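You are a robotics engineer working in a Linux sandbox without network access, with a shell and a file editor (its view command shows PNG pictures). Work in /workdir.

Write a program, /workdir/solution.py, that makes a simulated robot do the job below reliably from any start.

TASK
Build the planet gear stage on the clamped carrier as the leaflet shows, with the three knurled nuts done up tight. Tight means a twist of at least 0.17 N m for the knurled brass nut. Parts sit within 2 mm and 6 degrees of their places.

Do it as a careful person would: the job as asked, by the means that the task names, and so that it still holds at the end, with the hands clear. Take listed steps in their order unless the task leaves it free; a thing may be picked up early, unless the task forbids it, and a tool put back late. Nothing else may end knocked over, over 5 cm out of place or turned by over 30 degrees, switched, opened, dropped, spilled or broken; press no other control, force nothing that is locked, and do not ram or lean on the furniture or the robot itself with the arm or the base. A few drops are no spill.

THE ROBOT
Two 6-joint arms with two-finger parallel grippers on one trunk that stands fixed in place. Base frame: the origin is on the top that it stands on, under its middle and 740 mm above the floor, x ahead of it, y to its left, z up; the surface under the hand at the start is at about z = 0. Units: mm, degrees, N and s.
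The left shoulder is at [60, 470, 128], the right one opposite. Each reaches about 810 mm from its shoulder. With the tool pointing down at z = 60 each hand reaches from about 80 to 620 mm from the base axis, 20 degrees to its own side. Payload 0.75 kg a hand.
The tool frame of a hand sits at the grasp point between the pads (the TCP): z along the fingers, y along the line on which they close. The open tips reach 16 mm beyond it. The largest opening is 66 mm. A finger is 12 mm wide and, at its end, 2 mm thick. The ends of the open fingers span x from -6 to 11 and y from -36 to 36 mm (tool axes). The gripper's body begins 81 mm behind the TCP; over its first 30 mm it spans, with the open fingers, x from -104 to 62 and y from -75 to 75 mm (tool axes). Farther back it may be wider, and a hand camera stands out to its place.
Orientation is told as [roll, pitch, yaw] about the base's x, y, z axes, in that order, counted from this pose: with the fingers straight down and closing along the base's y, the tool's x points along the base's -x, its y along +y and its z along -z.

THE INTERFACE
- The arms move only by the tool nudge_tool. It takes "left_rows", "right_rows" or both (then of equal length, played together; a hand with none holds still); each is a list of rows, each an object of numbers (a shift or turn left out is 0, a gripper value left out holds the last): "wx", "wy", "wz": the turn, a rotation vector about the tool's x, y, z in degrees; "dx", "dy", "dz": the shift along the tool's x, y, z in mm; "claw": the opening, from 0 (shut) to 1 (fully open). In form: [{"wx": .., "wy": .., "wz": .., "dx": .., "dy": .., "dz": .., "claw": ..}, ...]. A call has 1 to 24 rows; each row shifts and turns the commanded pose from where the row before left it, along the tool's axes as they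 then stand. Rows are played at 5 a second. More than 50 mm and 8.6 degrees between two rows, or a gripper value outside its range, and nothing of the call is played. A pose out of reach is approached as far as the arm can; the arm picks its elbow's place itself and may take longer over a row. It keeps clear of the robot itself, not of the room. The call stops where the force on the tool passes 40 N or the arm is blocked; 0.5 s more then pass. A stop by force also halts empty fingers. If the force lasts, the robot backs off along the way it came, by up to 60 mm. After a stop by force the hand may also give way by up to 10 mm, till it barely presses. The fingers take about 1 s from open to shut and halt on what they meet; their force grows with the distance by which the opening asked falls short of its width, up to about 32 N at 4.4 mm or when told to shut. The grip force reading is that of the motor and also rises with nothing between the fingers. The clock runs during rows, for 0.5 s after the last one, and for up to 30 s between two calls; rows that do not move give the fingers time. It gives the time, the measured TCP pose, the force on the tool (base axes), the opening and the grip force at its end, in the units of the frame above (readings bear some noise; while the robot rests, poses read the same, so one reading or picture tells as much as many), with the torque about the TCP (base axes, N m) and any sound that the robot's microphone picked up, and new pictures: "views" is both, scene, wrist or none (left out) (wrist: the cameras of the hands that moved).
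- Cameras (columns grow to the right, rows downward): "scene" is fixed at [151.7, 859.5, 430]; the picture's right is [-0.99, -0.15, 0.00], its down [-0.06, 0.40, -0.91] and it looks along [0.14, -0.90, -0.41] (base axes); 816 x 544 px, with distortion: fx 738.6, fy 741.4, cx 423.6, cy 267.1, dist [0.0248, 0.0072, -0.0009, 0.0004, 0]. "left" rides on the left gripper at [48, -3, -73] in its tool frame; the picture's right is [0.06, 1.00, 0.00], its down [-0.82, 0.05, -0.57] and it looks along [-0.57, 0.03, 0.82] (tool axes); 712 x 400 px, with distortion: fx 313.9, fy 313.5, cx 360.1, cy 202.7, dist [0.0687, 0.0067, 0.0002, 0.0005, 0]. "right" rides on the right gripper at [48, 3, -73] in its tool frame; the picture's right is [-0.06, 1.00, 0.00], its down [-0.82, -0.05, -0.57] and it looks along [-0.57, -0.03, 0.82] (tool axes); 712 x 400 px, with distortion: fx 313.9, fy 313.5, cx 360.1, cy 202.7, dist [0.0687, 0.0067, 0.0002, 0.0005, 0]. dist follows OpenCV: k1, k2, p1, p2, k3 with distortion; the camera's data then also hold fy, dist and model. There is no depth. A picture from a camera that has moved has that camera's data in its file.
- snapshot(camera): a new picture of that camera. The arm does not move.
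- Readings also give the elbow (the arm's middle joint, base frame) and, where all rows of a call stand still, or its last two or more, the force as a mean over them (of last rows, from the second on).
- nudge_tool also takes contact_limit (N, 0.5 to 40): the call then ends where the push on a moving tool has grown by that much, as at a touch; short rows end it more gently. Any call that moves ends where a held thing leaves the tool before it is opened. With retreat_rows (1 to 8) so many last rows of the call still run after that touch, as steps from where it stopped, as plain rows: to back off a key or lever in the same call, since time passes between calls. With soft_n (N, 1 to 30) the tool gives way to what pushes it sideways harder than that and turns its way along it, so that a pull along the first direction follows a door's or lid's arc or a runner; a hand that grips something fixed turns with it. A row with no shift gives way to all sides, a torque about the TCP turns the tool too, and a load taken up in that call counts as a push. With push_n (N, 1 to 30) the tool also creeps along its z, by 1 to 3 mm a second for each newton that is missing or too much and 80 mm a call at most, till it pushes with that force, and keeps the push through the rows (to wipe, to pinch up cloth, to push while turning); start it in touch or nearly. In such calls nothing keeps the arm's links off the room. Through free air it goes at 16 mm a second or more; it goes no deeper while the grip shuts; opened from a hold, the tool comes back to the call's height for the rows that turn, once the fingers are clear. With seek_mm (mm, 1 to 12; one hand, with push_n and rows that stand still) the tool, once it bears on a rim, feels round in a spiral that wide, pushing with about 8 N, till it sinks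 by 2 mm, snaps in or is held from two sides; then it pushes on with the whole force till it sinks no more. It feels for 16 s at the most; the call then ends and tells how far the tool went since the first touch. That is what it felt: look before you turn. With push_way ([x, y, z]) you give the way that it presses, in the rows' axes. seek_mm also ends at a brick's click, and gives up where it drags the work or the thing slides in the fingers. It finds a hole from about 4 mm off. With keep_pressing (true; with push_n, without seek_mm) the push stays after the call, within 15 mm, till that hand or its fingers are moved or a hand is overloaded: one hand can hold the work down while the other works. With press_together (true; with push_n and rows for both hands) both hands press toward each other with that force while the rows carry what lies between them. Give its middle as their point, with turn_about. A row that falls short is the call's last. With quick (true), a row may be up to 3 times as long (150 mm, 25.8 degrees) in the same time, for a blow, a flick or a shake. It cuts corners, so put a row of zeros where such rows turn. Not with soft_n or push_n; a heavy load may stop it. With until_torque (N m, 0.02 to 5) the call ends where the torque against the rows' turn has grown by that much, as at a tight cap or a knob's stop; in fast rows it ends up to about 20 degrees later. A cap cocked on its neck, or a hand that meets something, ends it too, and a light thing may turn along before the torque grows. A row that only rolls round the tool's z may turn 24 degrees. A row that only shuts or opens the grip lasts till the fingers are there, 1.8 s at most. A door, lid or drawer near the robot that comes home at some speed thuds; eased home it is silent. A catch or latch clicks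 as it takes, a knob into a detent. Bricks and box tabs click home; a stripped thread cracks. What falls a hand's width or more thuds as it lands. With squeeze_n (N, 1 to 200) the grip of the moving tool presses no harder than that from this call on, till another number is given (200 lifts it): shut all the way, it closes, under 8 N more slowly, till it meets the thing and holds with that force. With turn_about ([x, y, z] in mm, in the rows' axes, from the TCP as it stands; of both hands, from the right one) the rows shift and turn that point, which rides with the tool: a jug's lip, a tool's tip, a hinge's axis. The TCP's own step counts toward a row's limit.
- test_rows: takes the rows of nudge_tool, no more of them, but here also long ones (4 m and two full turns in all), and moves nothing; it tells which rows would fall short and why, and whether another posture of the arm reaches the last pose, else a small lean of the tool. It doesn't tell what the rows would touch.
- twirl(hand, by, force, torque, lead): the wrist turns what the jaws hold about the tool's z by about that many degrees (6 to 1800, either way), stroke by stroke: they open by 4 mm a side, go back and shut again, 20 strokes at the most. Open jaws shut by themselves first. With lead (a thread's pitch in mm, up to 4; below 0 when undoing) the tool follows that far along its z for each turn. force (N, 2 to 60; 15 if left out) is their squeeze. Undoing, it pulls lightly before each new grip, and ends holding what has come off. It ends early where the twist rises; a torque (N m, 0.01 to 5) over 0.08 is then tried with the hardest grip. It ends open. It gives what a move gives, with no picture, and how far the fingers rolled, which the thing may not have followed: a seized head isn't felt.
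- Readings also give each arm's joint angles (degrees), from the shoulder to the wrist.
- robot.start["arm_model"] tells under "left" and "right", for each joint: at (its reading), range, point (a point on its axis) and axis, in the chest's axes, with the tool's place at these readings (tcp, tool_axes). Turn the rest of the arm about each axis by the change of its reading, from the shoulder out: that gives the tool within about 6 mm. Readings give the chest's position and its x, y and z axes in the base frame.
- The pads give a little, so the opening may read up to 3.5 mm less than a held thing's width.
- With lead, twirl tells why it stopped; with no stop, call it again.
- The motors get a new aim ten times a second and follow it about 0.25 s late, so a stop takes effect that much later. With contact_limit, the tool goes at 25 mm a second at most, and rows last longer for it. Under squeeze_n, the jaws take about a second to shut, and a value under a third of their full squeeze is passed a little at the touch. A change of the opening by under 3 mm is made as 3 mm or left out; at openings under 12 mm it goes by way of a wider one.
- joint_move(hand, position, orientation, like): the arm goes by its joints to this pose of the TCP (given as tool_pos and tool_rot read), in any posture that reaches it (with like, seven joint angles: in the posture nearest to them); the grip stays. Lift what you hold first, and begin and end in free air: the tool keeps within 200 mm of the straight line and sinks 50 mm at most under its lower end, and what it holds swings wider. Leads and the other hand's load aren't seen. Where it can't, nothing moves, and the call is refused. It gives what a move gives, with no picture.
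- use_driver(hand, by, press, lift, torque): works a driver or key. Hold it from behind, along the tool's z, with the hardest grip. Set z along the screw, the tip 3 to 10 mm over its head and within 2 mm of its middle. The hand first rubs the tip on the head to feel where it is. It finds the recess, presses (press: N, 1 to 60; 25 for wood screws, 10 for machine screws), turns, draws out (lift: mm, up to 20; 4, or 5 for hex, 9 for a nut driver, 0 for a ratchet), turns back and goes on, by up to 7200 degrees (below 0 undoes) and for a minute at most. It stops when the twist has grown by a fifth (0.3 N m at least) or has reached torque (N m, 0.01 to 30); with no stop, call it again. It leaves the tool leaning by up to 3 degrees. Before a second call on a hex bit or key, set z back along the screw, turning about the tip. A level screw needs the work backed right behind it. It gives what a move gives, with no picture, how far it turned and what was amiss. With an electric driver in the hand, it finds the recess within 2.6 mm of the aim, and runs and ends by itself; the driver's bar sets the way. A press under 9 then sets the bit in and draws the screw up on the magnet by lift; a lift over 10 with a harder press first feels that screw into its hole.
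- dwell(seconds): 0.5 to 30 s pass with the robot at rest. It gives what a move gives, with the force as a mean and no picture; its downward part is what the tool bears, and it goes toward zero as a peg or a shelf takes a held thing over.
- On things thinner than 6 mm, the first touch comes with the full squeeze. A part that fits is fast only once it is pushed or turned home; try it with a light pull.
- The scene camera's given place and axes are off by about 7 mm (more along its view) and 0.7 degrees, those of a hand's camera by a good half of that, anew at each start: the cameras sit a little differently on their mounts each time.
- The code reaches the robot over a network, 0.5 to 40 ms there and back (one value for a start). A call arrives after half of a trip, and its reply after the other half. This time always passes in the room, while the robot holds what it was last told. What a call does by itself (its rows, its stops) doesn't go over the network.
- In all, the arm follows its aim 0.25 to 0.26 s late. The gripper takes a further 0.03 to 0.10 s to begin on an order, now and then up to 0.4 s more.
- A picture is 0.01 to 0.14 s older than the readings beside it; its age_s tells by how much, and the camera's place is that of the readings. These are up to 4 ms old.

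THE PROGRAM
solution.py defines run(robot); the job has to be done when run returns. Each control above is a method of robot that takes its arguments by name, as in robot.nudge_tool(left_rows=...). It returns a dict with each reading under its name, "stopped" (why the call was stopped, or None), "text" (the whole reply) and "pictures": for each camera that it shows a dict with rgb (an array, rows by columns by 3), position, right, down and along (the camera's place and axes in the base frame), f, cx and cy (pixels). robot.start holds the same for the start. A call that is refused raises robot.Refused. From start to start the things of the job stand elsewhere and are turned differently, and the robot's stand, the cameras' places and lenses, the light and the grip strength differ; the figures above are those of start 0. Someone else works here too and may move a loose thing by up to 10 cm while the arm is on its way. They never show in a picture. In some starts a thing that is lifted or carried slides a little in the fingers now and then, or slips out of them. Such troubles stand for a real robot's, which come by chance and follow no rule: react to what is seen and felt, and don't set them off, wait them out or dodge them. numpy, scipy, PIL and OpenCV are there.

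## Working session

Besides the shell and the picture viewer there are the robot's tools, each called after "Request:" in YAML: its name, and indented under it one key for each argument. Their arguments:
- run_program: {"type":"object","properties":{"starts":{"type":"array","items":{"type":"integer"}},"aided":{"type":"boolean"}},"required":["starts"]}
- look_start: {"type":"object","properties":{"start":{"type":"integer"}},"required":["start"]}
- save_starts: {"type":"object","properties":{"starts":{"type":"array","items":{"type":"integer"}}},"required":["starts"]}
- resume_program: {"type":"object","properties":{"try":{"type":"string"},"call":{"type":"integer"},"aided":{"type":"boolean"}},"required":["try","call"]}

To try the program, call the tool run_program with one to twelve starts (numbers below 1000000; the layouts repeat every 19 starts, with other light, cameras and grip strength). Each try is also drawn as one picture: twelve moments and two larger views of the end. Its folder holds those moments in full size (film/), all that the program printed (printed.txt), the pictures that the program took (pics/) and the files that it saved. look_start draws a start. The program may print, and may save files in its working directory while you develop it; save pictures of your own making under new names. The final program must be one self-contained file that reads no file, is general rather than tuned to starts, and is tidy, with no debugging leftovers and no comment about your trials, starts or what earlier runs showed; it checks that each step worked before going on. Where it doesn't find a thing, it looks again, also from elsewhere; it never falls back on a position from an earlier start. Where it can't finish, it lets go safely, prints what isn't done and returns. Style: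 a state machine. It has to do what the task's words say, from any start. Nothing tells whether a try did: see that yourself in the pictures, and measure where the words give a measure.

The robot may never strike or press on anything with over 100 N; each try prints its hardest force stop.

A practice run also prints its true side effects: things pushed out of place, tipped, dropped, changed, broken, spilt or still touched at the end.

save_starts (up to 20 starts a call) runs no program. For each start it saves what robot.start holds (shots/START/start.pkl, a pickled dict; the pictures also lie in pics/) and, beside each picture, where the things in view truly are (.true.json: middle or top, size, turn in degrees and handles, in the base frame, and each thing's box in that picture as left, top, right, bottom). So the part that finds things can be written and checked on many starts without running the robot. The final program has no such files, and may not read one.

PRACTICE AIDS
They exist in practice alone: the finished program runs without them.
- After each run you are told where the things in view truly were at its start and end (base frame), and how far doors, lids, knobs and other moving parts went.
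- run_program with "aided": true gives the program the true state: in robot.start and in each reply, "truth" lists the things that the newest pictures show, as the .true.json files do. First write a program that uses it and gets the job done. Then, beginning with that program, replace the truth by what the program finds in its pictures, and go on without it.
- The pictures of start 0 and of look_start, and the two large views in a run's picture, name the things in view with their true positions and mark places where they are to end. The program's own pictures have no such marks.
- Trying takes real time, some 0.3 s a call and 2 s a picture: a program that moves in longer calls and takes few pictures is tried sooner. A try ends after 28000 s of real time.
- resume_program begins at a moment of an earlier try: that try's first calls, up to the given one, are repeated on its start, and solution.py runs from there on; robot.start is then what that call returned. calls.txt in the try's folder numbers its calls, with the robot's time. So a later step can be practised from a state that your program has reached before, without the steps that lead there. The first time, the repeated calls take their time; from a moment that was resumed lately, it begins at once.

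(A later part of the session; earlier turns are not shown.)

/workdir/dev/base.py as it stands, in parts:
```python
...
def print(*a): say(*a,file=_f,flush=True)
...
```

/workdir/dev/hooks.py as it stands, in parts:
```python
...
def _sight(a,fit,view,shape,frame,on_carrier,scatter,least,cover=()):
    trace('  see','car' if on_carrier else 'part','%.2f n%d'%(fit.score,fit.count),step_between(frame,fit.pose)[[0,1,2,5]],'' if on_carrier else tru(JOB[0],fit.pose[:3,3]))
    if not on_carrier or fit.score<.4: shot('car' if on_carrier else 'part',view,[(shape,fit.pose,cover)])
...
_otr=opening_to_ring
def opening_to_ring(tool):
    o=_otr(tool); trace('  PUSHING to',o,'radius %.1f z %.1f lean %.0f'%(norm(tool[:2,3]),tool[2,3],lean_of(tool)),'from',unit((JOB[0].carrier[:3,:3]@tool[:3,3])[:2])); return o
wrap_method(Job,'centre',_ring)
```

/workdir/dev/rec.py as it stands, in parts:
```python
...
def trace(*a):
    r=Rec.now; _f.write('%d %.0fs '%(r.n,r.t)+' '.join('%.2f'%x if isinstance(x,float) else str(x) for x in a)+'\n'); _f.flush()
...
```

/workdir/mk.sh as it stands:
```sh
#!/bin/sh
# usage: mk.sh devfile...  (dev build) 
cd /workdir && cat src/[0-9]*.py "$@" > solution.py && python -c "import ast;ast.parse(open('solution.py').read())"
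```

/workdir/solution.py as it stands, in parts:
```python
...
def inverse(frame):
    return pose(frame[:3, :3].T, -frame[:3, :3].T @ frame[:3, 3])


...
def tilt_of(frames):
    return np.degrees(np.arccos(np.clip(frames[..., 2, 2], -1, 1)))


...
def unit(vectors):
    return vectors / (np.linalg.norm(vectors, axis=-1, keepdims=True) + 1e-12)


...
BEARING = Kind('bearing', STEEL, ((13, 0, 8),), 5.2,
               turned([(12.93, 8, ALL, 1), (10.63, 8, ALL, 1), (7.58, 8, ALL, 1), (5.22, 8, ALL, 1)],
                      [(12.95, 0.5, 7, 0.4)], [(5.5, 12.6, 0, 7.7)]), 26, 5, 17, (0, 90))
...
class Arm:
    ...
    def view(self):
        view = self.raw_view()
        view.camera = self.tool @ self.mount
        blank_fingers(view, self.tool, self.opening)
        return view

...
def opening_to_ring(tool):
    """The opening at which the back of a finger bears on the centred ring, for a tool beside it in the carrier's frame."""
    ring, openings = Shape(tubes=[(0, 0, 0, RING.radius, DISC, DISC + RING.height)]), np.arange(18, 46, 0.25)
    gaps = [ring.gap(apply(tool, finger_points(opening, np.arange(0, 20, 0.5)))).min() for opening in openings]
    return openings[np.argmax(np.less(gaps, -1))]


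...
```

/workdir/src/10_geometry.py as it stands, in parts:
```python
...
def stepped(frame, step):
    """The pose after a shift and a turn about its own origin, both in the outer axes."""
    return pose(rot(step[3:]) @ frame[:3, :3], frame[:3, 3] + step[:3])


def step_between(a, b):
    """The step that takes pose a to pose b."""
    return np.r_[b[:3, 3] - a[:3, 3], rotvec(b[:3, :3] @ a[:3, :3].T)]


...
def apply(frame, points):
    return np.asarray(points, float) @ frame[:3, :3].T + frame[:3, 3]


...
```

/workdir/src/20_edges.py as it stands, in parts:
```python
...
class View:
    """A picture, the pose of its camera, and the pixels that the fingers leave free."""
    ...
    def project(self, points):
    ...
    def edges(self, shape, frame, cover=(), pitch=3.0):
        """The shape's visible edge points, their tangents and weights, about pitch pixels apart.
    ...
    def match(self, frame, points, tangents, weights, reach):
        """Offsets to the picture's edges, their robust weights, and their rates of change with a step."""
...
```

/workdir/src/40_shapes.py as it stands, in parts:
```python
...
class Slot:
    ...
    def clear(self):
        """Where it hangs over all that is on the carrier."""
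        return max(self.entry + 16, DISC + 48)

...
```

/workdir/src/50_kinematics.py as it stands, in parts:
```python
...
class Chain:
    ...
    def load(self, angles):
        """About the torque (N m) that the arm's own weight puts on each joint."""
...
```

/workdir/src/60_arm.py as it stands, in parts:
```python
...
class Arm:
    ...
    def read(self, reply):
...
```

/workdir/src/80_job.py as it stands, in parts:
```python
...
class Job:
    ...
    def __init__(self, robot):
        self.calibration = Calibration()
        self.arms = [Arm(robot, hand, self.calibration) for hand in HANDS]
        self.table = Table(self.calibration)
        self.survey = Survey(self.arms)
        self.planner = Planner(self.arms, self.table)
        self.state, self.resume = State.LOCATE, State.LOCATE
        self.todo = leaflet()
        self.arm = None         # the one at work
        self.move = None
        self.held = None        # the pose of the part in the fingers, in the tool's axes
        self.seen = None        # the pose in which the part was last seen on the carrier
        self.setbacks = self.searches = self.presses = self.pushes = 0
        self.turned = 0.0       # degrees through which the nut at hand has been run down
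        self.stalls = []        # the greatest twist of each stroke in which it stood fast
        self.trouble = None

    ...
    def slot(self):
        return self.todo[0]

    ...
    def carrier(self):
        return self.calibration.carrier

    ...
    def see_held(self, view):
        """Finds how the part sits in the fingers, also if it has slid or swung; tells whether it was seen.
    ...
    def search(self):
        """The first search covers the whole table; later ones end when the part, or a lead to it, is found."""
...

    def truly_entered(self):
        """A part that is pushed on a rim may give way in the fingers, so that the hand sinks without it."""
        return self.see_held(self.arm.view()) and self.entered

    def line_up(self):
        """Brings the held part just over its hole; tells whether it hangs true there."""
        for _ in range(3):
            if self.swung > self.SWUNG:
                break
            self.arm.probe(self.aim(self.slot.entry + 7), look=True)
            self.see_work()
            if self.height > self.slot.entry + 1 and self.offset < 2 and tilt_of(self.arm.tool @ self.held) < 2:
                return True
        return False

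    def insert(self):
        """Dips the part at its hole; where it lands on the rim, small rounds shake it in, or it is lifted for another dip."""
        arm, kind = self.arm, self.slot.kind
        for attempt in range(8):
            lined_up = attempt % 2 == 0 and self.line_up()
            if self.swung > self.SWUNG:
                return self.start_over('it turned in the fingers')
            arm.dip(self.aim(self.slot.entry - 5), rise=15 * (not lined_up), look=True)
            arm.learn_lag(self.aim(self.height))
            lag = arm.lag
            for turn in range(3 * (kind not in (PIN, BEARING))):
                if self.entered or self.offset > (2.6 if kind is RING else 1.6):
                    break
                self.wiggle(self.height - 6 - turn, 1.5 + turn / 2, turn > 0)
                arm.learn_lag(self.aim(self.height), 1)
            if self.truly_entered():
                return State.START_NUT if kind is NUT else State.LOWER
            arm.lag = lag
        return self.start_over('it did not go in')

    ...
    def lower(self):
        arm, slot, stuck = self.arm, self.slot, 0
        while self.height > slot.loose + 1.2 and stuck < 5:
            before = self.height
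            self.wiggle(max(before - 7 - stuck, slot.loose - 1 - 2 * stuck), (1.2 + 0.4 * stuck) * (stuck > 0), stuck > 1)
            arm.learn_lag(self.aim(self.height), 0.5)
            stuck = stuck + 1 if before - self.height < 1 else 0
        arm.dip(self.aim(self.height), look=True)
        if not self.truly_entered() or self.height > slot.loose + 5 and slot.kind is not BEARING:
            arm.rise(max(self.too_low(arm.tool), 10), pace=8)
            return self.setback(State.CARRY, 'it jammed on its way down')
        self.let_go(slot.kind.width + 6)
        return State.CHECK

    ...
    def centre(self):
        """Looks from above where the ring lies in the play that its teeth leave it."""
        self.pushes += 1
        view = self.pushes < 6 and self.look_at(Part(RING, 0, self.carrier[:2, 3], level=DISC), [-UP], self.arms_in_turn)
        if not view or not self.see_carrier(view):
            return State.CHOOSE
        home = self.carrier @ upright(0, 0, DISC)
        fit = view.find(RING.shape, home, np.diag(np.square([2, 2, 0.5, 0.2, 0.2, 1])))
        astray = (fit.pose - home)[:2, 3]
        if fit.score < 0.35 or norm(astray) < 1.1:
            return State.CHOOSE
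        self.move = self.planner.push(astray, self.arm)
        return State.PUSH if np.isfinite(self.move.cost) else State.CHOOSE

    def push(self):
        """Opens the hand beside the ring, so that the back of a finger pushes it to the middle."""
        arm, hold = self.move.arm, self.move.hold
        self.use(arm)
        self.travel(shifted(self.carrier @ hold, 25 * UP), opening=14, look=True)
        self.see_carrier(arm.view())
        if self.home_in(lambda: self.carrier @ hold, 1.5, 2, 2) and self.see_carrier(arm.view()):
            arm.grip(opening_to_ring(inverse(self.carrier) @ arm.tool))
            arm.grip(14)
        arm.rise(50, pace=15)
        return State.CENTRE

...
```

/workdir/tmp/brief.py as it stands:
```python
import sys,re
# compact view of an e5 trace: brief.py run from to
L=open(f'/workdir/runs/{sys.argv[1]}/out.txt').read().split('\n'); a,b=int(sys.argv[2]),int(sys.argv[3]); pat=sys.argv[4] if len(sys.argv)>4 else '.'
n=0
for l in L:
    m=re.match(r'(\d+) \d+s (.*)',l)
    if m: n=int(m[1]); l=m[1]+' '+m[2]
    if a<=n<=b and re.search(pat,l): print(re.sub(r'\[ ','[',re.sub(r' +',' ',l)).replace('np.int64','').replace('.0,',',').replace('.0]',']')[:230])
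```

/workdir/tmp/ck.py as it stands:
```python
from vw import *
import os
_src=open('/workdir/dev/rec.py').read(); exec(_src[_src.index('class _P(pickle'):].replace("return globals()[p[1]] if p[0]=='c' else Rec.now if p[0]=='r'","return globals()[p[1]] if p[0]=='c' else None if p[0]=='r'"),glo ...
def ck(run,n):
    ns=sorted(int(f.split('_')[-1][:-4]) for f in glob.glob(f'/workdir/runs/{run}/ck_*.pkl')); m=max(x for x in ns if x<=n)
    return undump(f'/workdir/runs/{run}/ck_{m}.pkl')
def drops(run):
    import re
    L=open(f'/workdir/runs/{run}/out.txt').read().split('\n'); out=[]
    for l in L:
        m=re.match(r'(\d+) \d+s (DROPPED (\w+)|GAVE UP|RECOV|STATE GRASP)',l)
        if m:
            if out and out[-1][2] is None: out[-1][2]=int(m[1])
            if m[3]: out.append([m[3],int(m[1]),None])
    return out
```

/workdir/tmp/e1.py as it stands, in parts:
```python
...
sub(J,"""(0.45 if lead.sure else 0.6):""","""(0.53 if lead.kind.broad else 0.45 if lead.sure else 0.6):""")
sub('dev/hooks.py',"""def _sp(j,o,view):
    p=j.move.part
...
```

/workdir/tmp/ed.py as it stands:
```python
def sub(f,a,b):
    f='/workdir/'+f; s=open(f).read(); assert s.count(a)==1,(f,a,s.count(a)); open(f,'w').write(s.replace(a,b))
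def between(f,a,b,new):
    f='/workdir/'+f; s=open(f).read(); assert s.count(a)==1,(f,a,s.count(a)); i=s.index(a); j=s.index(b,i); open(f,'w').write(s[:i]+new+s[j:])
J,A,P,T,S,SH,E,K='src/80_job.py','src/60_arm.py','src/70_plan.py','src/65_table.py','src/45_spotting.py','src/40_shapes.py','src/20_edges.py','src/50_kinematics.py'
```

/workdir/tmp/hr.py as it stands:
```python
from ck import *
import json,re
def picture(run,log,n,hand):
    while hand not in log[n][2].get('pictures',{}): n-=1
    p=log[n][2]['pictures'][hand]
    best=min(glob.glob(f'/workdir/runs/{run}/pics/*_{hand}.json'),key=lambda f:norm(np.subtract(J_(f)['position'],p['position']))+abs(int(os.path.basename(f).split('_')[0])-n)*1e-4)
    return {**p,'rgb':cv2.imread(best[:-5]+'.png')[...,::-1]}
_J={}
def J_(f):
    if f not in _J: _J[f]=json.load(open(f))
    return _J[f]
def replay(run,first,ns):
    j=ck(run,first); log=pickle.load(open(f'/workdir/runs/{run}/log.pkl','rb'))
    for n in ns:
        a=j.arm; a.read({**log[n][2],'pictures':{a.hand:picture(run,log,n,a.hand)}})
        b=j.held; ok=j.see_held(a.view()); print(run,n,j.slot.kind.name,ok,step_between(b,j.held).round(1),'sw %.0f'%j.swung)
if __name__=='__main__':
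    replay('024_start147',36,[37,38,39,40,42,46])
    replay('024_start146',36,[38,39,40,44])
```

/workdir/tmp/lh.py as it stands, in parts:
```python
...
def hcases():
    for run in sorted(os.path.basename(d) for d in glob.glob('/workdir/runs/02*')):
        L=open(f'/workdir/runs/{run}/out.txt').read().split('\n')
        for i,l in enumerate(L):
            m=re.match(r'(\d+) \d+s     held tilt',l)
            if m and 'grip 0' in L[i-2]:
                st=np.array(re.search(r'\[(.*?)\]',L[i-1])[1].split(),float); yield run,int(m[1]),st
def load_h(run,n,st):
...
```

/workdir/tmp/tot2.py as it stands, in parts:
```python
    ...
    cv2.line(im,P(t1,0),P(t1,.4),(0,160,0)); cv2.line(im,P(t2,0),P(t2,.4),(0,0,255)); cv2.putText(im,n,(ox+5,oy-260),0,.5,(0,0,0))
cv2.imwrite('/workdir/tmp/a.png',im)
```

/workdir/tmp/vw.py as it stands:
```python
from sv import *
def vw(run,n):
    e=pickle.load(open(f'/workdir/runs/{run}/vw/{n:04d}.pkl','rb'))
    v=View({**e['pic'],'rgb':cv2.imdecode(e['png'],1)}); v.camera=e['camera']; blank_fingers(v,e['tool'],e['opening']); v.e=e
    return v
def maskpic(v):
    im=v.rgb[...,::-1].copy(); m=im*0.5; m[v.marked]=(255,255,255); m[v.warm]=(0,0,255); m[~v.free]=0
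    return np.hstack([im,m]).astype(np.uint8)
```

```bash
cd /workdir; python - <<'EOF'
import pickle,numpy as np
G=pickle.load(open('runs/031_start147/log.pkl','rb'))
for n in range(225,231):
    name,k,o=G[n-49]
    print(n,name,o.get('left_tool_pos'),o.get('left_tool_rot'),o.get('left_joint angles'),o.get('left_wrist_force'),o.get('left_elbow'),'R',o.get('right_tool_pos'),o.get('right_elbow'))
    if n==227: print(o['text'][:900]); print([{a:round(b,1) for a,b in r.items()} for r in k['left_rows']][:6])
EOF
grep -h "STOP" runs/02[1-9]*/out.txt runs/03*/out.txt | cut -c1-120 | head -20
```

```text
225 nudge_tool [242.3, -61.3, 24.6] [-2.1, -1.4, -118.7] [70.2, 50.0, 0.0, 49.8, 2.5, 80.9, -49.0] [0.5, -0.3, 6.2] [151.0, 218.0, 275.1] R [241.8, -477.4, 244.2] [-14.0, -471.1, 424.8]
226 nudge_tool [241.5, -61.9, 119.2] [-2.4, -1.3, -119.6] [70.3, 50.2, 0.0, 31.4, 2.5, 99.4, -49.0] [-7.9, 20.8, -8.7] [150.9, 216.9, 275.0] R [241.8, -477.4, 244.2] [-14.0, -471.1, 424.8]
227 nudge_tool [245.7, -46.6, 84.0] [-5.2, 1.7, -113.4] [69.3, 49.2, 0.0, 40.2, 2.5, 95.6, -43.9] [-5.1, 14.4, -5.9] [154.1, 220.9, 279.0] R [241.9, -477.3, 244.2] [-14.0, -471.1, 424.8]
t: 645.4
left_tool_pos: [245.7, -46.6, 84.0]
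left_tool_rot: [-5.2, 1.7, -113.4]
left_wrist_force: [-5.1, 14.4, -5.9]
left_wrist_torque: [-0.12, 0.06, -0.01]
left_opening: 12.0
left_grasp_force: 29.8
left_joint angles: [69.3, 49.2, 0.0, 40.2, 2.5, 95.6, -43.9]
left_elbow: [154.1, 220.9, 279.0]
right_tool_pos: [241.9, -477.3, 244.2]
right_tool_rot: [-4.0, 12.3, -4.3]
right_wrist_force: [-0.4, -0.5, -0.5]
right_wrist_torque: [0.04, 0.0, 0.01]
right_opening: 66.0
right_grasp_force: 0.1
right_joint angles: [0.9, -25.3, 0.0, 112.5, -3.0, 105.4, 4.2]
right_elbow: [-14.0, -471.1, 424.8]
left joints allow a turn about the tool's z of: [130.0, -220.0]
chest position: [-0.1, 0.1, 128.0]
chest axes: [[1.0, 0.0, 0.0], [0.0, 1.0, 0.0], [0.0, 0.0, 1.0]]
stops so far: 1, the hardest at 40 N
stopped in row 4 (left hand): the force on the tool passed its limit at 40 N (the readings are from after the stop
[{'dx': 7.4, 'dy': -0.8, 'dz': -3.9, 'wx': -0.3, 'wy': -0.2, 'wz': -2.7}, {'dx': 10.4, 'dy': -0.2, 'dz': -1.0, 'wx': -0.0, 'wy': -0.0, 'wz': -5.1}, {'dx': 15.6, 'dy': 1.1, 'dz': -1.4, 'wx': -0.1, 'wy': -0.0, 'wz': -7.6}, {'dx': 15.4, 'dy': 3.2, 'dz': -1.4, 'wx': -0.1, 'wy': -0.0, 'wz': -7.6}, {'dx': 14.8, 'dy': 5.2, 'dz': -1.5, 'wx': -0.1, 'wy': -0.0, 'wz': -7.6}, {'dx': 14.0, 'dy': 7.1, 'dz': -1.5, 'wx': -0.1, 'wy': -0.1, 'wz': -7.6}]
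228 nudge_tool [242.8, -53.2, 138.4] [-4.0, 0.3, -114.7] [69.8, 52.4, 0.0, 23.4, 2.7, 107.3, -44.2] [-5.4, 17.1, -7.8] [155.0, 212.8, 264.0] R [241.8, -477.4, 244.2] [-14.0, -471.1, 424.8]
229 nudge_tool [240.8, -43.0, 155.1] [-4.6, 0.7, -115.0] [69.6, 49.8, 0.0, 25.2, 2.9, 108.9, -44.6] [0.8, -3.5, -8.6] [153.0, 218.9, 276.0] R [241.8, -477.4, 244.2] [-14.0, -471.1, 424.8]
230 joint_move [242.7, -40.1, 147.0] [-5.6, 1.5, -114.5] [69.2, 49.8, 0.0, 26.8, 3.0, 108.5, -44.4] [2.9, -5.8, -5.1] [155.0, 219.8, 275.9] R [241.8, -477.4, 244.2] [-14.0, -471.1, 424.8]
427 1457s   STOP stopped in row 9 (right hand): the force on the tool passed its limit at 40 N (the readings are from af
316 1015s   STOP None ['right hand out of reach, approached as far as the arm can']
227 645s   STOP stopped in row 4 (left hand): the force on the tool passed its limit at 40 N (the readings are from afte
```

```bash
cd /workdir; cat > tmp/e5.py <<'EOF'
from ed import *
sub(J,"""        if not self.truly_entered() or self.height > slot.loose + 5 and slot.kind is not BEARING:
""","""        askew = not self.see_held(arm.view()) or tilt_of(arm.tool @ self.held) > (5 if slot.kind.broad else 10)
        if askew or self.height > slot.loose + (7 if slot.kind is BEARING else 5):
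""")
between(J,"    def truly_entered(self):","    def line_up(self):","")
sub(J,"""            if self.truly_entered():
""","""            # A part that is pushed on a rim may give way in the fingers, so that the hand sinks without it.
            if self.see_held(arm.view()) and self.entered:
""")
sub(J,"""        self.move = self.planner.push(astray, self.arm)
""","""        if self.pushes > 1:
            self.give += 0.7 * astray @ unit(self.carrier[:2, :2] @ self.move.hold[:2, 3])
        self.move = self.planner.push(astray, self.arm)
""")
sub(J,"opening_to_ring(inverse(self.carrier) @ arm.tool))","opening_to_ring(inverse(self.carrier) @ arm.tool, self.give))")
sub(J,"""        self.turned = 0.0       # degrees""","""        self.give = 1.0         # by how much the arm yields when it pushes the ring
        self.turned = 0.0       # degrees""")
sub(P,'def opening_to_ring(tool):','def opening_to_ring(tool, give):')
sub(P,'np.less(gaps, -1)','np.less(gaps, -give)')
sub('dev/hooks.py',"""def opening_to_ring(tool):
    o=_otr(tool); trace('  PUSHING to',o,""","""def opening_to_ring(tool,give):
    o=_otr(tool,give); trace('  PUSHING to',o,'give',give,""")
sub('tmp/tot.py',"    S=[int","    G=[G[0]]*(int(L[0].split()[0]))+G\n    S=[int")
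EOF
cd tmp; python e5.py; cd ..; ./mk.sh dev/rec.py dev/hooks.py; python tmp/tot.py 031; head -1 runs/031_start147/out.txt; grep -n "truly_entered" solution.py; sed -n '/def centre/,/def look_from/p' src/80_job.py
```

```text
031_start147 356 total 2193.0 grip 30.0 [38, 27, 34, 30] [60, 327] [2, 2, 1, 1, 1, 1]
031_start147 498 total 2196.0 grip 30.0 [38, 33, 27, 33] [45, 328] [3, 2, 2, 1, 1, 1]
031_start147 644 total 2195.0 grip 30.0 [35, 33, 31, 31] [41, 328] [1, 2, 1, 1, 1, 1]
49 0s STATE CHOOSE 0
    def centre(self):
        """Looks from above where the ring lies in the play that its teeth leave it."""
        self.pushes += 1
        view = self.pushes < 6 and self.look_at(Part(RING, 0, self.carrier[:2, 3], level=DISC), [-UP], self.arms_in_turn)
        if not view or not self.see_carrier(view):
            return State.CHOOSE
        home = self.carrier @ upright(0, 0, DISC)
        fit = view.find(RING.shape, home, np.diag(np.square([2, 2, 0.5, 0.2, 0.2, 1])))
        astray = (fit.pose - home)[:2, 3]
        if fit.score < 0.35 or norm(astray) < 1.1:
            return State.CHOOSE
        if self.pushes > 1:
            self.give += 0.7 * astray @ unit(self.carrier[:2, :2] @ self.move.hold[:2, 3])
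        self.move = self.planner.push(astray, self.arm)
        return State.PUSH if np.isfinite(self.move.cost) else State.CHOOSE

    def push(self):
        """Opens the hand beside the ring, so that the back of a finger pushes it to the middle."""
        arm, hold = self.move.arm, self.move.hold
        self.use(arm)
        self.travel(shifted(self.carrier @ hold, 25 * UP), opening=14, look=True)
        self.see_carrier(arm.view())
        if self.home_in(lambda: self.carrier @ hold, 1.5, 2, 2) and self.see_carrier(arm.view()):
            arm.grip(opening_to_ring(inverse(self.carrier) @ arm.tool, self.give))
            arm.grip(14)
        arm.rise(50, pace=15)
        return State.CENTRE

    def look_from(self, side):
```

```bash
cd /workdir; cat > tmp/e6.py <<'EOF'
from ed import *
sub(J,"self.give += 0.7 * astray @ unit(self.carrier[:2, :2] @ self.move.hold[:2, 3])","self.give = min(self.give + 0.7 * astray @ unit(self.carrier[:2, :2] @ self.move.hold[:2, 3]), 3.0)")
EOF
cd tmp; python e6.py; cd ..; ./mk.sh dev/rec.py dev/hooks.py; cp -r src old/src_v7; nproc; free -g | head -2; df -h /workdir | tail -1
```

```text
2
               total        used        free      shared  buff/cache   available
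Mem:               3           0           2           0           0           3
/dev/vda        252G   15G   67G  18% /
```

Request:
run_program:
  starts: [162,164,165,167]
  aided: true

```text
start 162: the program ran to its end; ended at 1546 s after 693 calls; force stops 1, the hardest at 52 N; side effects: none; picture: runs/032_start162/film.png
truly, at the start (base frame, mm): planet pin middle [417.0, 367.0, 20.0], turned 136.0 degrees; flanged bronze bush middle [437.0, 92.0, 10.0], turned -134.0 degrees; planet gear middle [340.0, 140.0, 8.0], turned -32.0 degrees; planet pin middle [355.0, 196.0, 20.0], turned -33.0 degrees; flanged bronze bush middle [448.0, -28.0, 10.0], turned -167.0 degrees; planet gear middle [261.0, 215.0, 8.0], turned -43.0 degrees; planet pin middle [179.0, 131.0, 20.0], turned 108.0 degrees; flanged bronze bush middle [181.0, 352.0, 10.0], turned -139.0 degrees; planet gear middle [491.0, 167.0, 8.0], turned 22.0 degrees; toothed ring gear middle [181.0, -158.0, 9.0], turned 171.0 degrees; sun gear shaft middle [402.0, -197.0, 27.0], turned -44.0 degrees; carrier top plate middle [409.0, -446.0, 9.0], turned 53.0 degrees; sun shaft bearing middle [399.0, -325.0, 4.0], turned 94.0 degrees; knurled brass nut middle [496.0, -137.0, 11.0], turned 176.0 degrees; knurled brass nut middle [446.0, -348.0, 11.0], turned 21.0 degrees; knurled brass nut middle [287.0, -264.0, 11.0], turned 34.0 degrees
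truly, at the end (base frame, mm): flanged bronze bush middle [362.0, -25.0, 34.0], turned -112.0 degrees; planet gear middle [362.0, -26.0, 34.0], turned -106.0 degrees; planet pin middle [362.0, -25.0, 32.0], turned -100.0 degrees; flanged bronze bush middle [321.0, -49.0, 34.0], turned -15.0 degrees; planet gear middle [321.0, -2.0, 34.0], turned -57.0 degrees; planet pin middle [321.0, -49.0, 32.0], turned 169.0 degrees; planet gear middle [322.0, -49.0, 34.0], turned -9.0 degrees; toothed ring gear middle [335.0, -25.0, 33.0], turned -136.0 degrees; sun gear shaft middle [335.0, -25.0, 41.0], turned -50.0 degrees; carrier top plate middle [335.0, -25.0, 52.0], turned 150.0 degrees; sun shaft bearing middle [335.0, -25.0, 58.0], turned 79.0 degrees; knurled brass nut middle [350.0, -50.0, 63.0], turned -29.0 degrees; knurled brass nut middle [349.0, 0.0, 63.0], turned -2.0 degrees; knurled brass nut middle [306.0, -25.0, 63.0], turned 5.0 degrees; safety goggles middle [655.0, 425.0, 37.0], turned -105.0 degrees
The stage is built and the three nuts are tight.
2517 1546

start 164: the program ran to its end; ended at 1530 s after 693 calls; force stops 0; side effects: none; picture: runs/032_start164/film.png
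truly, at the start (base frame, mm): planet pin middle [239.0, 257.0, 20.0], turned -127.0 degrees; flanged bronze bush middle [378.0, -81.0, 10.0], turned -87.0 degrees; planet gear middle [257.0, 188.0, 8.0], turned 134.0 degrees; planet pin middle [88.0, 198.0, 20.0], turned 69.0 degrees; flanged bronze bush middle [137.0, 50.0, 10.0], turned -58.0 degrees; planet gear middle [128.0, 312.0, 8.0], turned 52.0 degrees; planet pin middle [200.0, 81.0, 20.0], turned 65.0 degrees; flanged bronze bush middle [277.0, 105.0, 10.0], turned 131.0 degrees; planet gear middle [148.0, 213.0, 8.0], turned 109.0 degrees; toothed ring gear middle [36.0, -276.0, 9.0], turned -72.0 degrees; sun gear shaft middle [298.0, -414.0, 27.0], turned 7.0 degrees; carrier top plate middle [488.0, -384.0, 9.0], turned 72.0 degrees; sun shaft bearing middle [172.0, -94.0, 4.0], turned 125.0 degrees; knurled brass nut middle [305.0, -331.0, 11.0], turned -137.0 degrees; knurled brass nut middle [144.0, -289.0, 11.0], turned -1.0 degrees; knurled brass nut middle [351.0, -205.0, 11.0], turned 62.0 degrees
truly, at the end (base frame, mm): planet pin middle [272.0, -52.0, 32.0], turned 100.0 degrees; flanged bronze bush middle [312.0, -75.0, 34.0], turned -157.0 degrees; planet gear middle [312.0, -75.0, 34.0], turned 156.0 degrees; planet pin middle [272.0, -98.0, 32.0], turned 155.0 degrees; flanged bronze bush middle [272.0, -99.0, 34.0], turned 32.0 degrees; planet gear middle [272.0, -99.0, 34.0], turned -154.0 degrees; planet pin middle [312.0, -75.0, 32.0], turned 7.0 degrees; flanged bronze bush middle [271.0, -52.0, 34.0], turned 1.0 degrees; planet gear middle [271.0, -52.0, 34.0], turned 58.0 degrees; toothed ring gear middle [286.0, -74.0, 33.0], turned 18.0 degrees; sun gear shaft middle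 [285.0, -75.0, 41.0], turned 17.0 degrees; carrier top plate middle [285.0, -75.0, 52.0], turned 150.0 degrees; sun shaft bearing middle [285.0, -75.0, 58.0], turned 110.0 degrees; knurled brass nut middle [256.0, -75.0, 63.0], turned -160.0 degrees; knurled brass nut middle [299.0, -100.0, 63.0], turned -43.0 degrees; knurled brass nut middle [300.0, -50.0, 63.0], turned 31.0 degrees
The stage is built and the three nuts are tight.
2563 1530

start 165: the program ran to its end; ended at 1548 s after 686 calls; force stops 1, the hardest at 40 N; side effects: none; picture: runs/032_start165/film.png
truly, at the start (base frame, mm): planet pin middle [480.0, 300.0, 20.0], turned 66.0 degrees; flanged bronze bush middle [318.0, -179.0, 10.0], turned -39.0 degrees; planet gear middle [474.0, 39.0, 8.0], turned 153.0 degrees; planet pin middle [469.0, 145.0, 20.0], turned 141.0 degrees; flanged bronze bush middle [308.0, 278.0, 10.0], turned -79.0 degrees; planet gear middle [269.0, 231.0, 8.0], turned 7.0 degrees; planet pin middle [329.0, 428.0, 20.0], turned -32.0 degrees; flanged bronze bush middle [451.0, -29.0, 10.0], turned 37.0 degrees; planet gear middle [232.0, 291.0, 8.0], turned 65.0 degrees; toothed ring gear middle [434.0, -427.0, 9.0], turned 131.0 degrees; sun gear shaft middle [249.0, -273.0, 27.0], turned -144.0 degrees; carrier top plate middle [236.0, -424.0, 9.0], turned 179.0 degrees; sun shaft bearing middle [394.0, -162.0, 4.0], turned 81.0 degrees; knurled brass nut middle [79.0, -220.0, 11.0], turned 95.0 degrees; knurled brass nut middle [504.0, -192.0, 11.0], turned 74.0 degrees; knurled brass nut middle [240.0, -212.0, 11.0], turned 52.0 degrees
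truly, at the end (base frame, mm): planet pin middle [322.0, -1.0, 32.0], turned 79.0 degrees; flanged bronze bush middle [362.0, -24.0, 34.0], turned 46.0 degrees; planet gear middle [322.0, -49.0, 34.0], turned 179.0 degrees; planet pin middle [362.0, -25.0, 32.0], turned 79.0 degrees; flanged bronze bush middle [322.0, -1.0, 34.0], turned 156.0 degrees; planet gear middle [362.0, -24.0, 34.0], turned -131.0 degrees; planet pin middle [322.0, -48.0, 32.0], turned -79.0 degrees; flanged bronze bush middle [322.0, -48.0, 34.0], turned 135.0 degrees; planet gear middle [322.0, -1.0, 34.0], turned 75.0 degrees; toothed ring gear middle [334.0, -25.0, 33.0], turned -169.0 degrees; sun gear shaft middle [335.0, -25.0, 41.0], turned -130.0 degrees; carrier top plate middle [335.0, -25.0, 52.0], turned -90.0 degrees; sun shaft bearing middle [335.0, -25.0, 58.0], turned 4.0 degrees; knurled brass nut middle [350.0, -50.0, 63.0], turned 64.0 degrees; knurled brass nut middle [306.0, -25.0, 63.0], turned -107.0 degrees; knurled brass nut middle [350.0, 0.0, 63.0], turned 23.0 degrees
The stage is built and the three nuts are tight.
3036 1548

start 167: the program ran to its end; ended at 1566 s after 707 calls; force stops 0; side effects: none; picture: runs/032_start167/film.png
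truly, at the start (base frame, mm): planet pin middle [397.0, 77.0, 20.0], turned -34.0 degrees; flanged bronze bush middle [272.0, 212.0, 10.0], turned 99.0 degrees; planet gear middle [401.0, 17.0, 8.0], turned 9.0 degrees; planet pin middle [233.0, 395.0, 20.0], turned 89.0 degrees; flanged bronze bush middle [461.0, 215.0, 10.0], turned -151.0 degrees; planet gear middle [159.0, -5.0, 8.0], turned 145.0 degrees; planet pin middle [65.0, 274.0, 20.0], turned -126.0 degrees; flanged bronze bush middle [181.0, 114.0, 10.0], turned -136.0 degrees; planet gear middle [404.0, 369.0, 8.0], turned 36.0 degrees; toothed ring gear middle [81.0, -176.0, 9.0], turned -72.0 degrees; sun gear shaft middle [256.0, -132.0, 27.0], turned 8.0 degrees; carrier top plate middle [404.0, -132.0, 9.0], turned -128.0 degrees; sun shaft bearing middle [529.0, -263.0, 4.0], turned -180.0 degrees; knurled brass nut middle [62.0, -333.0, 11.0], turned -45.0 degrees; knurled brass nut middle [302.0, -246.0, 11.0], turned 8.0 degrees; leaflet middle [608.0, 119.0, 133.0], turned -89.0 degrees
truly, at the end (base frame, mm): planet pin middle [312.0, 25.0, 32.0], turned -56.0 degrees; planet gear middle [272.0, 49.0, 34.0], turned 11.0 degrees; planet pin middle [272.0, 49.0, 32.0], turned -33.0 degrees; planet pin middle [272.0, 2.0, 32.0], turned -124.0 degrees; planet gear middle [312.0, 26.0, 34.0], turned -51.0 degrees; toothed ring gear middle [284.0, 24.0, 33.0], turned 177.0 degrees; sun gear shaft middle [285.0, 25.0, 41.0], turned 10.0 degrees; carrier top plate middle [285.0, 25.0, 52.0], turned -90.0 degrees; sun shaft bearing middle [285.0, 25.0, 58.0], turned 86.0 degrees; knurled brass nut middle [299.0, 0.0, 63.0], turned -142.0 degrees; knurled brass nut middle [256.0, 25.0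, 63.0], turned 138.0 degrees; knurled brass nut middle [299.0, 50.0, 63.0], turned 49.0 degrees; safety goggles middle [605.0, 475.0, 37.0], turned -105.0 degrees; masking tape middle [605.0, -445.0, 13.0], turned -80.0 degrees
The stage is built and the three nuts are tight.
3528 1566
```

```bash
cd /workdir; for s in 162 164 165 167; do echo == $s; python tmp/brief.py 032_start$s 0 900 'SETBACK|STOP|EXAM|RING|PUSHING|NOPLAN|PRESS' | cut -c1-150; done; python tmp/tot.py 032
```

```text
== 162
149 SETBACK 1 it turned in the fingers at [269.5 207.3 135.7]
156 STOP stopped in row 1 (left hand): the force on the tool passed its limit at 52 N (the readings are from after the []
157 SETBACK 2 it could not be set down so that a hand can fit it at [286.7 209.4 61.3]
247 STATE PRESS 12
254 RING [0.2 -0.3] 0.71 n240 [0.2 0.3] CHOOSE
== 164
157 SETBACK 1 it was not where it had been seen at [128.5 303.9 43.2]
163 EXAMINED planet 0 heading 0 [68.4 291.4 8. ] level 0.0 score 0.95 truly []
219 SETBACK 1 it slipped from the fingers at [316.9 -232. 126. ]
225 EXAMINED plate cant [0 0] heading 36 [320.7 -252. 8.5] level 0.0 score 0.66 truly [([317, -253, 9], 0, -174.0)]
254 STATE PRESS 12
261 RING [0.9 0.3] 0.65 n237 [0.8 1. ] CHOOSE
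== 165
127 SETBACK 1 it turned in the fingers at [266.8 229.2 131.7]
129 SETBACK 2 the left hand cannot reach [274. 191. 4.] at [278.7 205.2 33.1]
136 SETBACK 3 it could not be set down so that a hand can fit it at [284.6 206.5 58.8]
143 SETBACK 4 it turned in the fingers at [288.6 206.3 128.8]
149 STOP stopped in row 9 (left hand): the force on the tool passed its limit at 40 N (the readings are from after the []
149 SETBACK 5 the left arm was stopped on its way down at [279.2 203. 16.8]
159 SETBACK 6 it could not be set down so that a hand can fit it at [289.9 133.6 56. ]
189 SETBACK 1 it was not where it had been seen at [470.9 41.9 38. ]
194 EXAMINED planet 0 heading 0 [476.2 110.8 8. ] level 0.0 score 0.90 truly []
267 STATE PRESS 12
274 RING [-1.1 -0.7] 0.69 n238 [-1. -1.2] PUSH
279 PUSHING to 31.00 give 1.00 radius 71.0 z 51.6 lean 0 from [-0.9 -0.5]
284 RING [-0.8 -0.3] 0.72 n238 [-1.2 -0.2] CHOOSE
== 167
80 SETBACK 1 it turned in the fingers at [314.5 21.5 113.2]
88 SETBACK 2 it could not be set down so that a hand can fit it at [218.1 166.2 54.8]
90 SETBACK 3 it was not where it had been seen at [215.7 173. 134.2]
94 EXAMINED bush 0 heading 0 [195. 161.7 9.5] level 0.0 score 0.79 truly []
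241 STATE PRESS 12
248 RING [-0.9 -0.7] 0.66 n222 [-1.2 -0.8] PUSH
255 PUSHING to 32.50 give 1.00 radius 71.0 z 53.1 lean 0 from [-0.8 -0.6]
261 RING [-0.7 0.7] 0.68 n221 [-1.2 -0.2] CHOOSE
540 SETBACK 1 it could not be set down so that a hand can fit it at [159. -241.9 59.9]
032_start162 264 total 2193.0 grip 33.0 [30, 34, 25, 34] [60, 327] [1, 2, 1, 2, 1, 1]
032_start162 422 total 2199.0 grip 33.0 [36, 37, 35, 36] [61, 326] [2, 3, 2, 2, 1, 2]
032_start162 570 total 2197.0 grip 33.0 [33, 34, 36, 36] [20, 328] [2, 2, 2, 1, 1, 2]
032_start164 270 total 2191.0 grip 33.0 [33, 33, 31, 33] [57, 326] [1, 1, 1, 1, 1, 1]
032_start164 410 total 2192.0 grip 33.0 [35, 33, 29, 38] [60, 327] [2, 1, 2, 2, 1, 1]
032_start164 555 total 2192.0 grip 33.0 [36, 29, 36, 37] [59, 328] [2, 1, 2, 1, 1, 1]
032_start165 295 total 2189.0 grip 33.0 [38, 24, 26, 29] [61, 328] [2, 2, 2, 2, 2, 1]
032_start165 426 total 2194.0 grip 33.0 [31, 30, 31, 35] [57, 321] [1, 2, 1, 1, 1, 1]
032_start165 560 total 2192.0 grip 33.0 [32, 37, 32, 33] [30, 327] [2, 1, 2, 1, 1, 2]
032_start167 272 total 2191.0 grip 33.0 [27, 26, 27, 26] [58, 326] [167, 2, 1, 1, 1, 1]
032_start167 401 total 2193.0 grip 33.1 [27, 26, 30, 28] [60, 326] [1, 2, 1, 1, 1, 1]
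032_start167 551 total 2196.0 grip 33.0 [24, 30, 25, 29] [60, 326] [1, 1, 1, 1, 1, 1]
```

```bash
cd /workdir; python tmp/brief.py 032_start162 142 166 | cut -c1-150; echo; python tmp/brief.py 032_start165 120 168 | cut -c1-150; echo; python tmp/brief.py 032_start167 72 102 | cut -c1-150
```

```text
142 grip 39 -> 39.2
142 STATE CHECK 6
143 see car 0.58 n774 [-0.1 0.2 0. 0. ] 
143 placed 0.95 n66 [-0.1 0.2 -0.5 -0.1 0.2 0. ] TRUE [362. -25.] [26, 42] t0 y-112.0
143 placed 0.93 n66 [-0.2 0.6 0.2 0.3 0.3 0. ] TRUE [362. -25.] [26, 42] t0 y-112.0
143 STATE CHOOSE 7
143 PLAN planet left cost 0.1 at [259.2 214.1] tilt 0 score 2.01 lean 0 span 33 
143 STATE APPROACH 7
144 see part 0.80 n81 [0.2 -0.1 -0.1 -0. ] TRUE [261. 215.] [0, 16] t0 y-43.0
145 see part 0.82 n133 [0.5 -0.6 -0.5 -0. ] TRUE [261. 215.] [0, 16] t0 y-43.0
145 STATE GRASP 7
146 dip r [1.6 -0.8 1.1] F [1.1 -1.6 4.2]
146 see part 0.77 n157 [0. -0.1 -0.3 0. ] TRUE [261. 215.] [0, 16] t0 y-43.0
147 grip 0 -> 32.1
148 held 0.55/0.96 n126 [-0.2 0.1 -22.1 -0.2 47.1 0.3] h 80.6 sw 47
148 STATE CARRY 7
149 SETBACK 1 it turned in the fingers at [269.5 207.3 135.7]
149 STATE SET_DOWN 7
151 held 0.31/0.60 n110 [1.8 -0. 4.5 -0.6 3.2 4.8] h -21.0 sw 50
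152 dip [-6.3 -7.2 11. ] F [-6.8 2.4 27.1]
153 dip r [1.8 0.2 12.1] F [-9.3 10.3 31.1]
154 dip r [2.2 0.7 13.1] F [-7.4 12.4 31.8]
155 dip r [2.8 0.7 14. ] F [-9.3 12. 32.7]
156 STOP stopped in row 1 (left hand): the force on the tool passed its limit at 52 N (the readings are from after the []
156 grip 50 -> 41.6
157 SETBACK 2 it could not be set down so that a hand can fit it at [286.7 209.4 61.3]
157 SET 0 [280. 208.]
157 STATE CHOOSE 7
157 PLAN planet left cost 0.1 at [282.8 208.7] tilt 0 score 1.00 lean 0 span 33 
157 STATE APPROACH 7
160 see part 0.74 n79 [-0.2 0.4 0.1 -0. ] TRUE [274. 206.] [0, 16] t0 y-169.0
161 see part 0.87 n134 [-0.4 -0.7 -0.2 0. ] TRUE [274. 206.] [0, 16] t0 y-169.0
161 STATE GRASP 7
162 dip r [1.2 -2.4 0.4] F [1. -1.2 3.8]
162 see part 0.76 n160 [-0.3 -0.2 -0. 0. ] TRUE [274. 206.] [0, 16] t0 y-169.0
163 dip r [0. 0.3 0. ] F [0.6 -1.4 4.4]
164 grip 0 -> 32.1
165 held 0.58/0.58 n160 [-0.3 -0.1 0.2 -0. -0.1 0. ] h 56.0 sw 0
165 STATE CARRY 7
166 see car 0.61 n603 [-0. -0. 0.1 0. ] 
166 held 0.61/0.61 n161 [-0.1 -0. 0. 0. -0.6 0. ] h 53.1 sw 1

121 see part 0.73 n83 [0.6 -0.1 -0. -0. ] TRUE [269. 231.] [0, 16] t0 y7.0
122 see part 0.76 n139 [1.1 0. -0.2 0. ] TRUE [269. 231.] [0, 16] t0 y7.0
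122 STATE GRASP 6
123 dip r [0.2 -2.8 1.4] F [0.1 -0.5 3.5]
123 see part 0.74 n164 [0.5 -0.1 -0.1 0. ] TRUE [269. 231.] [0, 16] t0 y7.0
124 dip r [-0.6 -0.2 0.7] F [1.8 -0.9 4.8]
125 grip 0 -> 32.2
126 held 0.53/0.91 n129 [2.6 -0. -13.2 0.1 45.8 -0.2] h 71.6 sw 46
126 STATE CARRY 6
127 SETBACK 1 it turned in the fingers at [266.8 229.2 131.7]
127 STATE SET_DOWN 6
129 held 0.42/0.58 n47 [1.3 0.1 8.7 0.2 41.3 -0.6] h -25.2 sw 87
129 SETBACK 2 the left hand cannot reach [274. 191. 4.] at [278.7 205.2 33.1]
129 STATE BACK_OFF 6
131 STATE SET_DOWN 6
133 held 0.59/0.59 n169 [-0.8 0.1 -0.1 -0.1 -0.2 0. ] h -16.6 sw 0
134 dip [1.8 0.1 0.6] F [0.9 -0.4 7.7]
135 grip 50 -> 50.2
136 SETBACK 3 it could not be set down so that a hand can fit it at [284.6 206.5 58.8]
136 SET 0 [280. 208.]
136 STATE CHOOSE 6
136 PLAN planet left cost 1.2 at [281.8 208.2] tilt 0 score 1.00 lean 4 span 33 
136 STATE APPROACH 6
138 see part 0.74 n83 [0.3 0.1 0. 0. ] TRUE [286. 209.] [0, 16] t0 y7.0
139 see part 0.79 n144 [0.9 0.3 -0.2 0. ] TRUE [286. 209.] [0, 16] t0 y7.0
139 STATE GRASP 6
140 dip r [1.6 -0.2 -0.2] F [0.2 -1.7 4.5]
140 see part 0.76 n168 [0.1 0. -0.2 0. ] TRUE [286. 209.] [0, 16] t0 y7.0
141 grip 0 -> 32.2
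142 held 0.51/0.98 n134 [-0.8 -0.1 -19.8 0.4 42. -0.6] h 77.0 sw 42
142 STATE CARRY 6
143 SETBACK 4 it turned in the fingers at [288.6 206.3 128.8]
143 STATE SET_DOWN 6
146 held 0.66/0.62 n123 [-0.3 0. -0.4 0.1 -0.3 -0.4] h -17.7 sw 42
147 dip [-1.8 -5.4 14.9] F [-4. 6.2 33.8]
148 dip r [0.7 -4.1 16. ] F [-5.3 7.6 37.1]
149 STOP stopped in row 9 (left hand): the force on the tool passed its limit at 40 N (the readings are from after the []
149 SETBACK 5 the left arm was stopped on its way down at [279.2 203. 16.8]
149 STATE BACK_OFF 6
151 STATE SET_DOWN 6
153 held 0.51/0.55 n50 [-1.1 0. -1.3 0.1 -1.2 -0.2] h -16.9 sw 40
154 dip [3.2 -0.7 17. ] F [-4.7 11.3 32.6]
155 dip r [4.1 -2.4 18. ] F [-6.4 11.1 33.6]
156 dip r [4.6 -2.7 19. ] F [-4.7 11.4 35.1]
157 dip r [4.6 -2.8 19.9] F [-5.9 10.6 36.7]
158 grip 50 -> 49.0
159 SETBACK 6 it could not be set down so that a hand can fit it at [289.9 133.6 56. ]
159 SET 0 [280. 144.]
159 STATE CHOOSE 6
159 PLAN planet left cost 1.2 at [284.6 141.4] tilt 0 score 1.00 lean 4 span 33 
159 STATE APPROACH 6
161 see part 0.63 n82 [-0.4 0.7 0.1 0. ] TRUE [283. 135.] [0, 16] t0 y-129.0
162 see part 0.81 n139 [-0.3 -0.8 -0.1 -0. ] TRUE [283. 135.] [0, 16] t0 y-129.0
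162 STATE GRASP 6
163 dip r [1.8 0.6 -1.4] F [1. -1.6 4.3]
163 see part 0.82 n167 [0. 0.1 -0.4 -0. ] TRUE [283. 135.] [0, 16] t0 y-129.0
164 grip 0 -> 32.2
165 held 0.70/0.70 n170 [0.2 0.1 0.2 -0. 0.1 -0. ] h 56.5 sw 0
165 STATE CARRY 6
166 see car 0.56 n677 [-0.1 0.1 0. 0. ] 
166 held 0.71/0.72 n170 [-0. 0. 0.1 0. -0.2 -0. ] h 52.7 sw 0
167 see car 0.51 n677 [0.1 -0.2 0. -0. ] 
167 held 0.72/0.72 n170 [-0. 0. 0. -0. -0. 0.] h 24.5 sw 0
167 STATE INSERT 6
168 dip r [-0.3 1.7 -5.7] h 1.3 off 1.9 tilt 0.7 F [3.9 -4.4 3.2]
168 see car 0.50 n720 [-0. -0. -0.2 0. ] 
168 held 0.75/0.75 n170 [-0. 0. 0.1 -0.1 -0. 0. ] h 1.5 sw 0

72 see part 0.60 n93 [0.4 -0.2 -0.2 0. ] TRUE [272. 212.] [0, 19] t0 y99.0
73 see part 0.56 n156 [-0.8 -0.2 -0. -0. ] TRUE [272. 212.] [0, 19] t0 y99.0
73 STATE GRASP 3
74 dip r [0.2 -1.4 1.5] F [1.1 -0.1 2.8]
74 see part 0.63 n182 [-0.1 -0.3 -0.4 -0. ] TRUE [272. 212.] [0, 19] t0 y99.0
75 dip r [0.1 -0.1 0.1] F [1.3 -1. 4.2]
76 grip 0 -> 13.8
77 held 0.54/0.62 n134 [0.6 -0.2 -0.5 0. 0.7 0. ] h 49.9 sw 1
77 STATE CARRY 3
78 see car 0.61 n549 [0. 0. 0.1 -0. ] 
78 held 0.60/0.56 n103 [0.3 0. 0.2 -0.1 0.4 0. ] h 46.9 sw 1
79 see car 0.61 n537 [-0. 0. -0. -0.] 
79 held 0.53/0.75 n118 [4.1 -0. -21.2 0.1 48.4 -0.1] h 39.7 sw 49
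79 STATE INSERT 3
80 SETBACK 1 it turned in the fingers at [314.5 21.5 113.2]
80 STATE SET_DOWN 3
82 held 0.41/0.77 n103 [0.9 -0.2 -1.8 -0.2 -0.3 0.1] h -26.0 sw 49
83 dip [2. -2.2 10. ] F [1.1 4.8 22.8]
84 dip r [1.9 -0.9 10.9] F [-0.2 6.3 28.3]
85 dip r [1. -1.2 11.8] F [-2.5 9.4 30.1]
86 dip r [1.6 -0.3 13. ] F [-3.4 10.7 29.7]
87 grip 32 -> 30.8
88 SETBACK 2 it could not be set down so that a hand can fit it at [218.1 166.2 54.8]
88 SET 0 [216. 176.]
88 STATE CHOOSE 3
88 PLAN bush left cost 0.7 at [217.6 175.8] tilt 0 score 1.00 lean 0 span 15 
88 STATE APPROACH 3
90 SETBACK 3 it was not where it had been seen at [215.7 173. 134.2]
90 STATE SEARCH 3
91 leads [(1.55, [196, 164], 0.0)]
91 truly []
91 STATE INSPECT 3
92 leads [(0.78, [198, 165], 0.0)]
92 truly []
94 EXAMINED bush 0 heading 0 [195. 161.7 9.5] level 0.0 score 0.79 truly []
94 STATE CHOOSE 3
94 PLAN bush left cost 0.9 at [195. 161.7] tilt 0 score 2.00 lean 0 span 15 
94 STATE APPROACH 3
96 see part 0.69 n92 [0.2 -0.4 -0.1 0. ] TRUE [195. 163.] [0, 19] t0 y-43.0
97 see part 0.71 n153 [-0.1 -0.3 -0.2 0. ] TRUE [195. 163.] [0, 19] t0 y-43.0
97 STATE GRASP 3
98 dip r [0.2 -0.7 -0.1] F [1.7 -1.3 4.9]
98 see part 0.70 n184 [-0.1 -0.4 -0.2 0. ] TRUE [195. 163.] [0, 19] t0 y-43.0
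99 grip 0 -> 13.6
100 held 0.69/0.69 n103 [-0.2 -0.1 -0. -0. -0.7 -0. ] h 49.4 sw 1
100 STATE CARRY 3
102 see car 0.59 n533 [-0. -0. -0. -0.] 
102 held 0.61/0.63 n105 [0.8 -0. -0.7 -0.1 1.1 0. ] h 46.3 sw 0
```

```bash
cd /workdir; rm -f tmp/a.png; cat > tmp/hr2.py <<'EOF'
from hr import *
import ck as CK
G=CK.__dict__
_find=View.find; FITS=[]
def _f2(s,*a,**k): o=_find(s,*a,**k); FITS.append((a[0],a[1],o)); return o
View.find=_f2
def overlay(view,shape,frame):
    im=(255*(np.clip(view.rgb[...,::-1],0,255)/255)**.75).astype(np.uint8); im=cv2.resize(im,None,fx=3,fy=3,interpolation=cv2.INTER_CUBIC)
    p,t,w=view.edges(shape,frame); off,tr,_=view.match(frame,p,t,w,2); px=view.project(apply(frame,p))*3+1
    for (u,v),t in zip(px,tr/w): cv2.circle(im,(int(u*16),int(v*16)),20,(0,255,0) if t>.4 else (0,0,255),-1,cv2.LINE_AA,4)
    c=px.mean(0); return cv2.getRectSubPix(im,(380,380),(float(c[0]),float(c[1])))
T=[]
for run,n,c in (('032_start162',148,148),('032_start165',126,126),('032_start165',142,142),('032_start167',79,77)):
    j=ck(run,c); log=pickle.load(open(f'/workdir/runs/{run}/log.pkl','rb')); a=j.arm
    if n==c:
        l=[l for l in open(f'/workdir/runs/{run}/out.txt') if l.startswith(f'{n} ') and ' held ' in l][0]; s=np.array(re.search(r'\[(.*?)\]',l)[1].split(),float); j.held=stepped(j.held,-s)
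    a.read({**log[n][2],'pictures':{a.hand:picture(run,log,n,a.hand)}}); FITS.clear(); b=j.held; v=a.view(); j.see_held(v)
    print(run,n,step_between(b,j.held).round(1))
    for sh,st,f in FITS: print('   %.2f n%d'%(f.score,f.count),step_between(inverse(a.tool)@FITS[0][1],inverse(a.tool)@f.pose).round(1))
    best=max(FITS,key=lambda f:f[2].score); T.append(np.vstack([overlay(v,FITS[0][0],FITS[0][2].pose),overlay(v,best[0],best[2].pose)]))
cv2.imwrite('/workdir/tmp/a.png',np.hstack(T))
EOF
./mk.sh; python tmp/hr2.py
```

```text
032_start162 148 [-0.   0.2  0.3  0.1  0.7  0. ]
   0.55 n159 [-0.2  0.2  0.3  0.1  0.7  0. ]
   0.56 n159 [-0.2  0.2  0.4  0.1  0.7  0.1]
032_start165 126 [  2.6  -0.  -13.2   0.1  45.8  -0.2]
   0.53 n169 [-0.1  0.1  0.1  0.   0.6 -0. ]
   0.54 n170 [-0.1  0.1  0.1  0.   0.7 -0.1]
   0.37 n177 [ -4.1   0.2  -1.8  -0.2 -61.6  -0.4]
   0.33 n187 [ -1.9   0.1  -4.8  -0.  -29.7  -0.1]
   0.51 n168 [-0.2  0.1  0.2  0.   0.2 -0. ]
   0.29 n159 [ 1.6  0.2  0.5 -0.2 12.9  0.3]
   0.26 n153 [ 1.8  0.1 -1.5  0.1 30.2 -0.2]
   0.91 n129 [-5.1  0.  -9.8  0.1 45.8 -0.2]
032_start165 142 [ -0.8  -0.1 -19.8   0.4  42.   -0.6]
   0.51 n170 [-0.1  0.1  0.2  0.   0.2  0. ]
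   0.51 n170 [-0.2  0.1  0.3  0.1  0.1  0.1]
   0.44 n180 [ -3.3   0.3  -3.5  -1.1 -62.1  -1.8]
   0.28 n182 [ -1.9   0.   -5.5   0.3 -29.4   0.5]
   0.49 n171 [-0.2  0.1  0.3  0.  -0.6  0.1]
   0.26 n147 [-1.1  0.2  1.3  0.  14.9  0. ]
   0.23 n146 [-1.6  0.   2.5 -1.1 30.6  2.2]
   0.98 n134 [ -7.1   0.  -15.5   0.4  42.   -0.6]
032_start167 79 [-1.4  0.1  2.2 -0.2 -1.3 -0. ]
   0.48 n102 [-0.3 -0.1  0.8  0.2 -0.6 -0. ]
   0.58 n100 [-1.2  0.1  2.2 -0.2 -1.3 -0. ]
```

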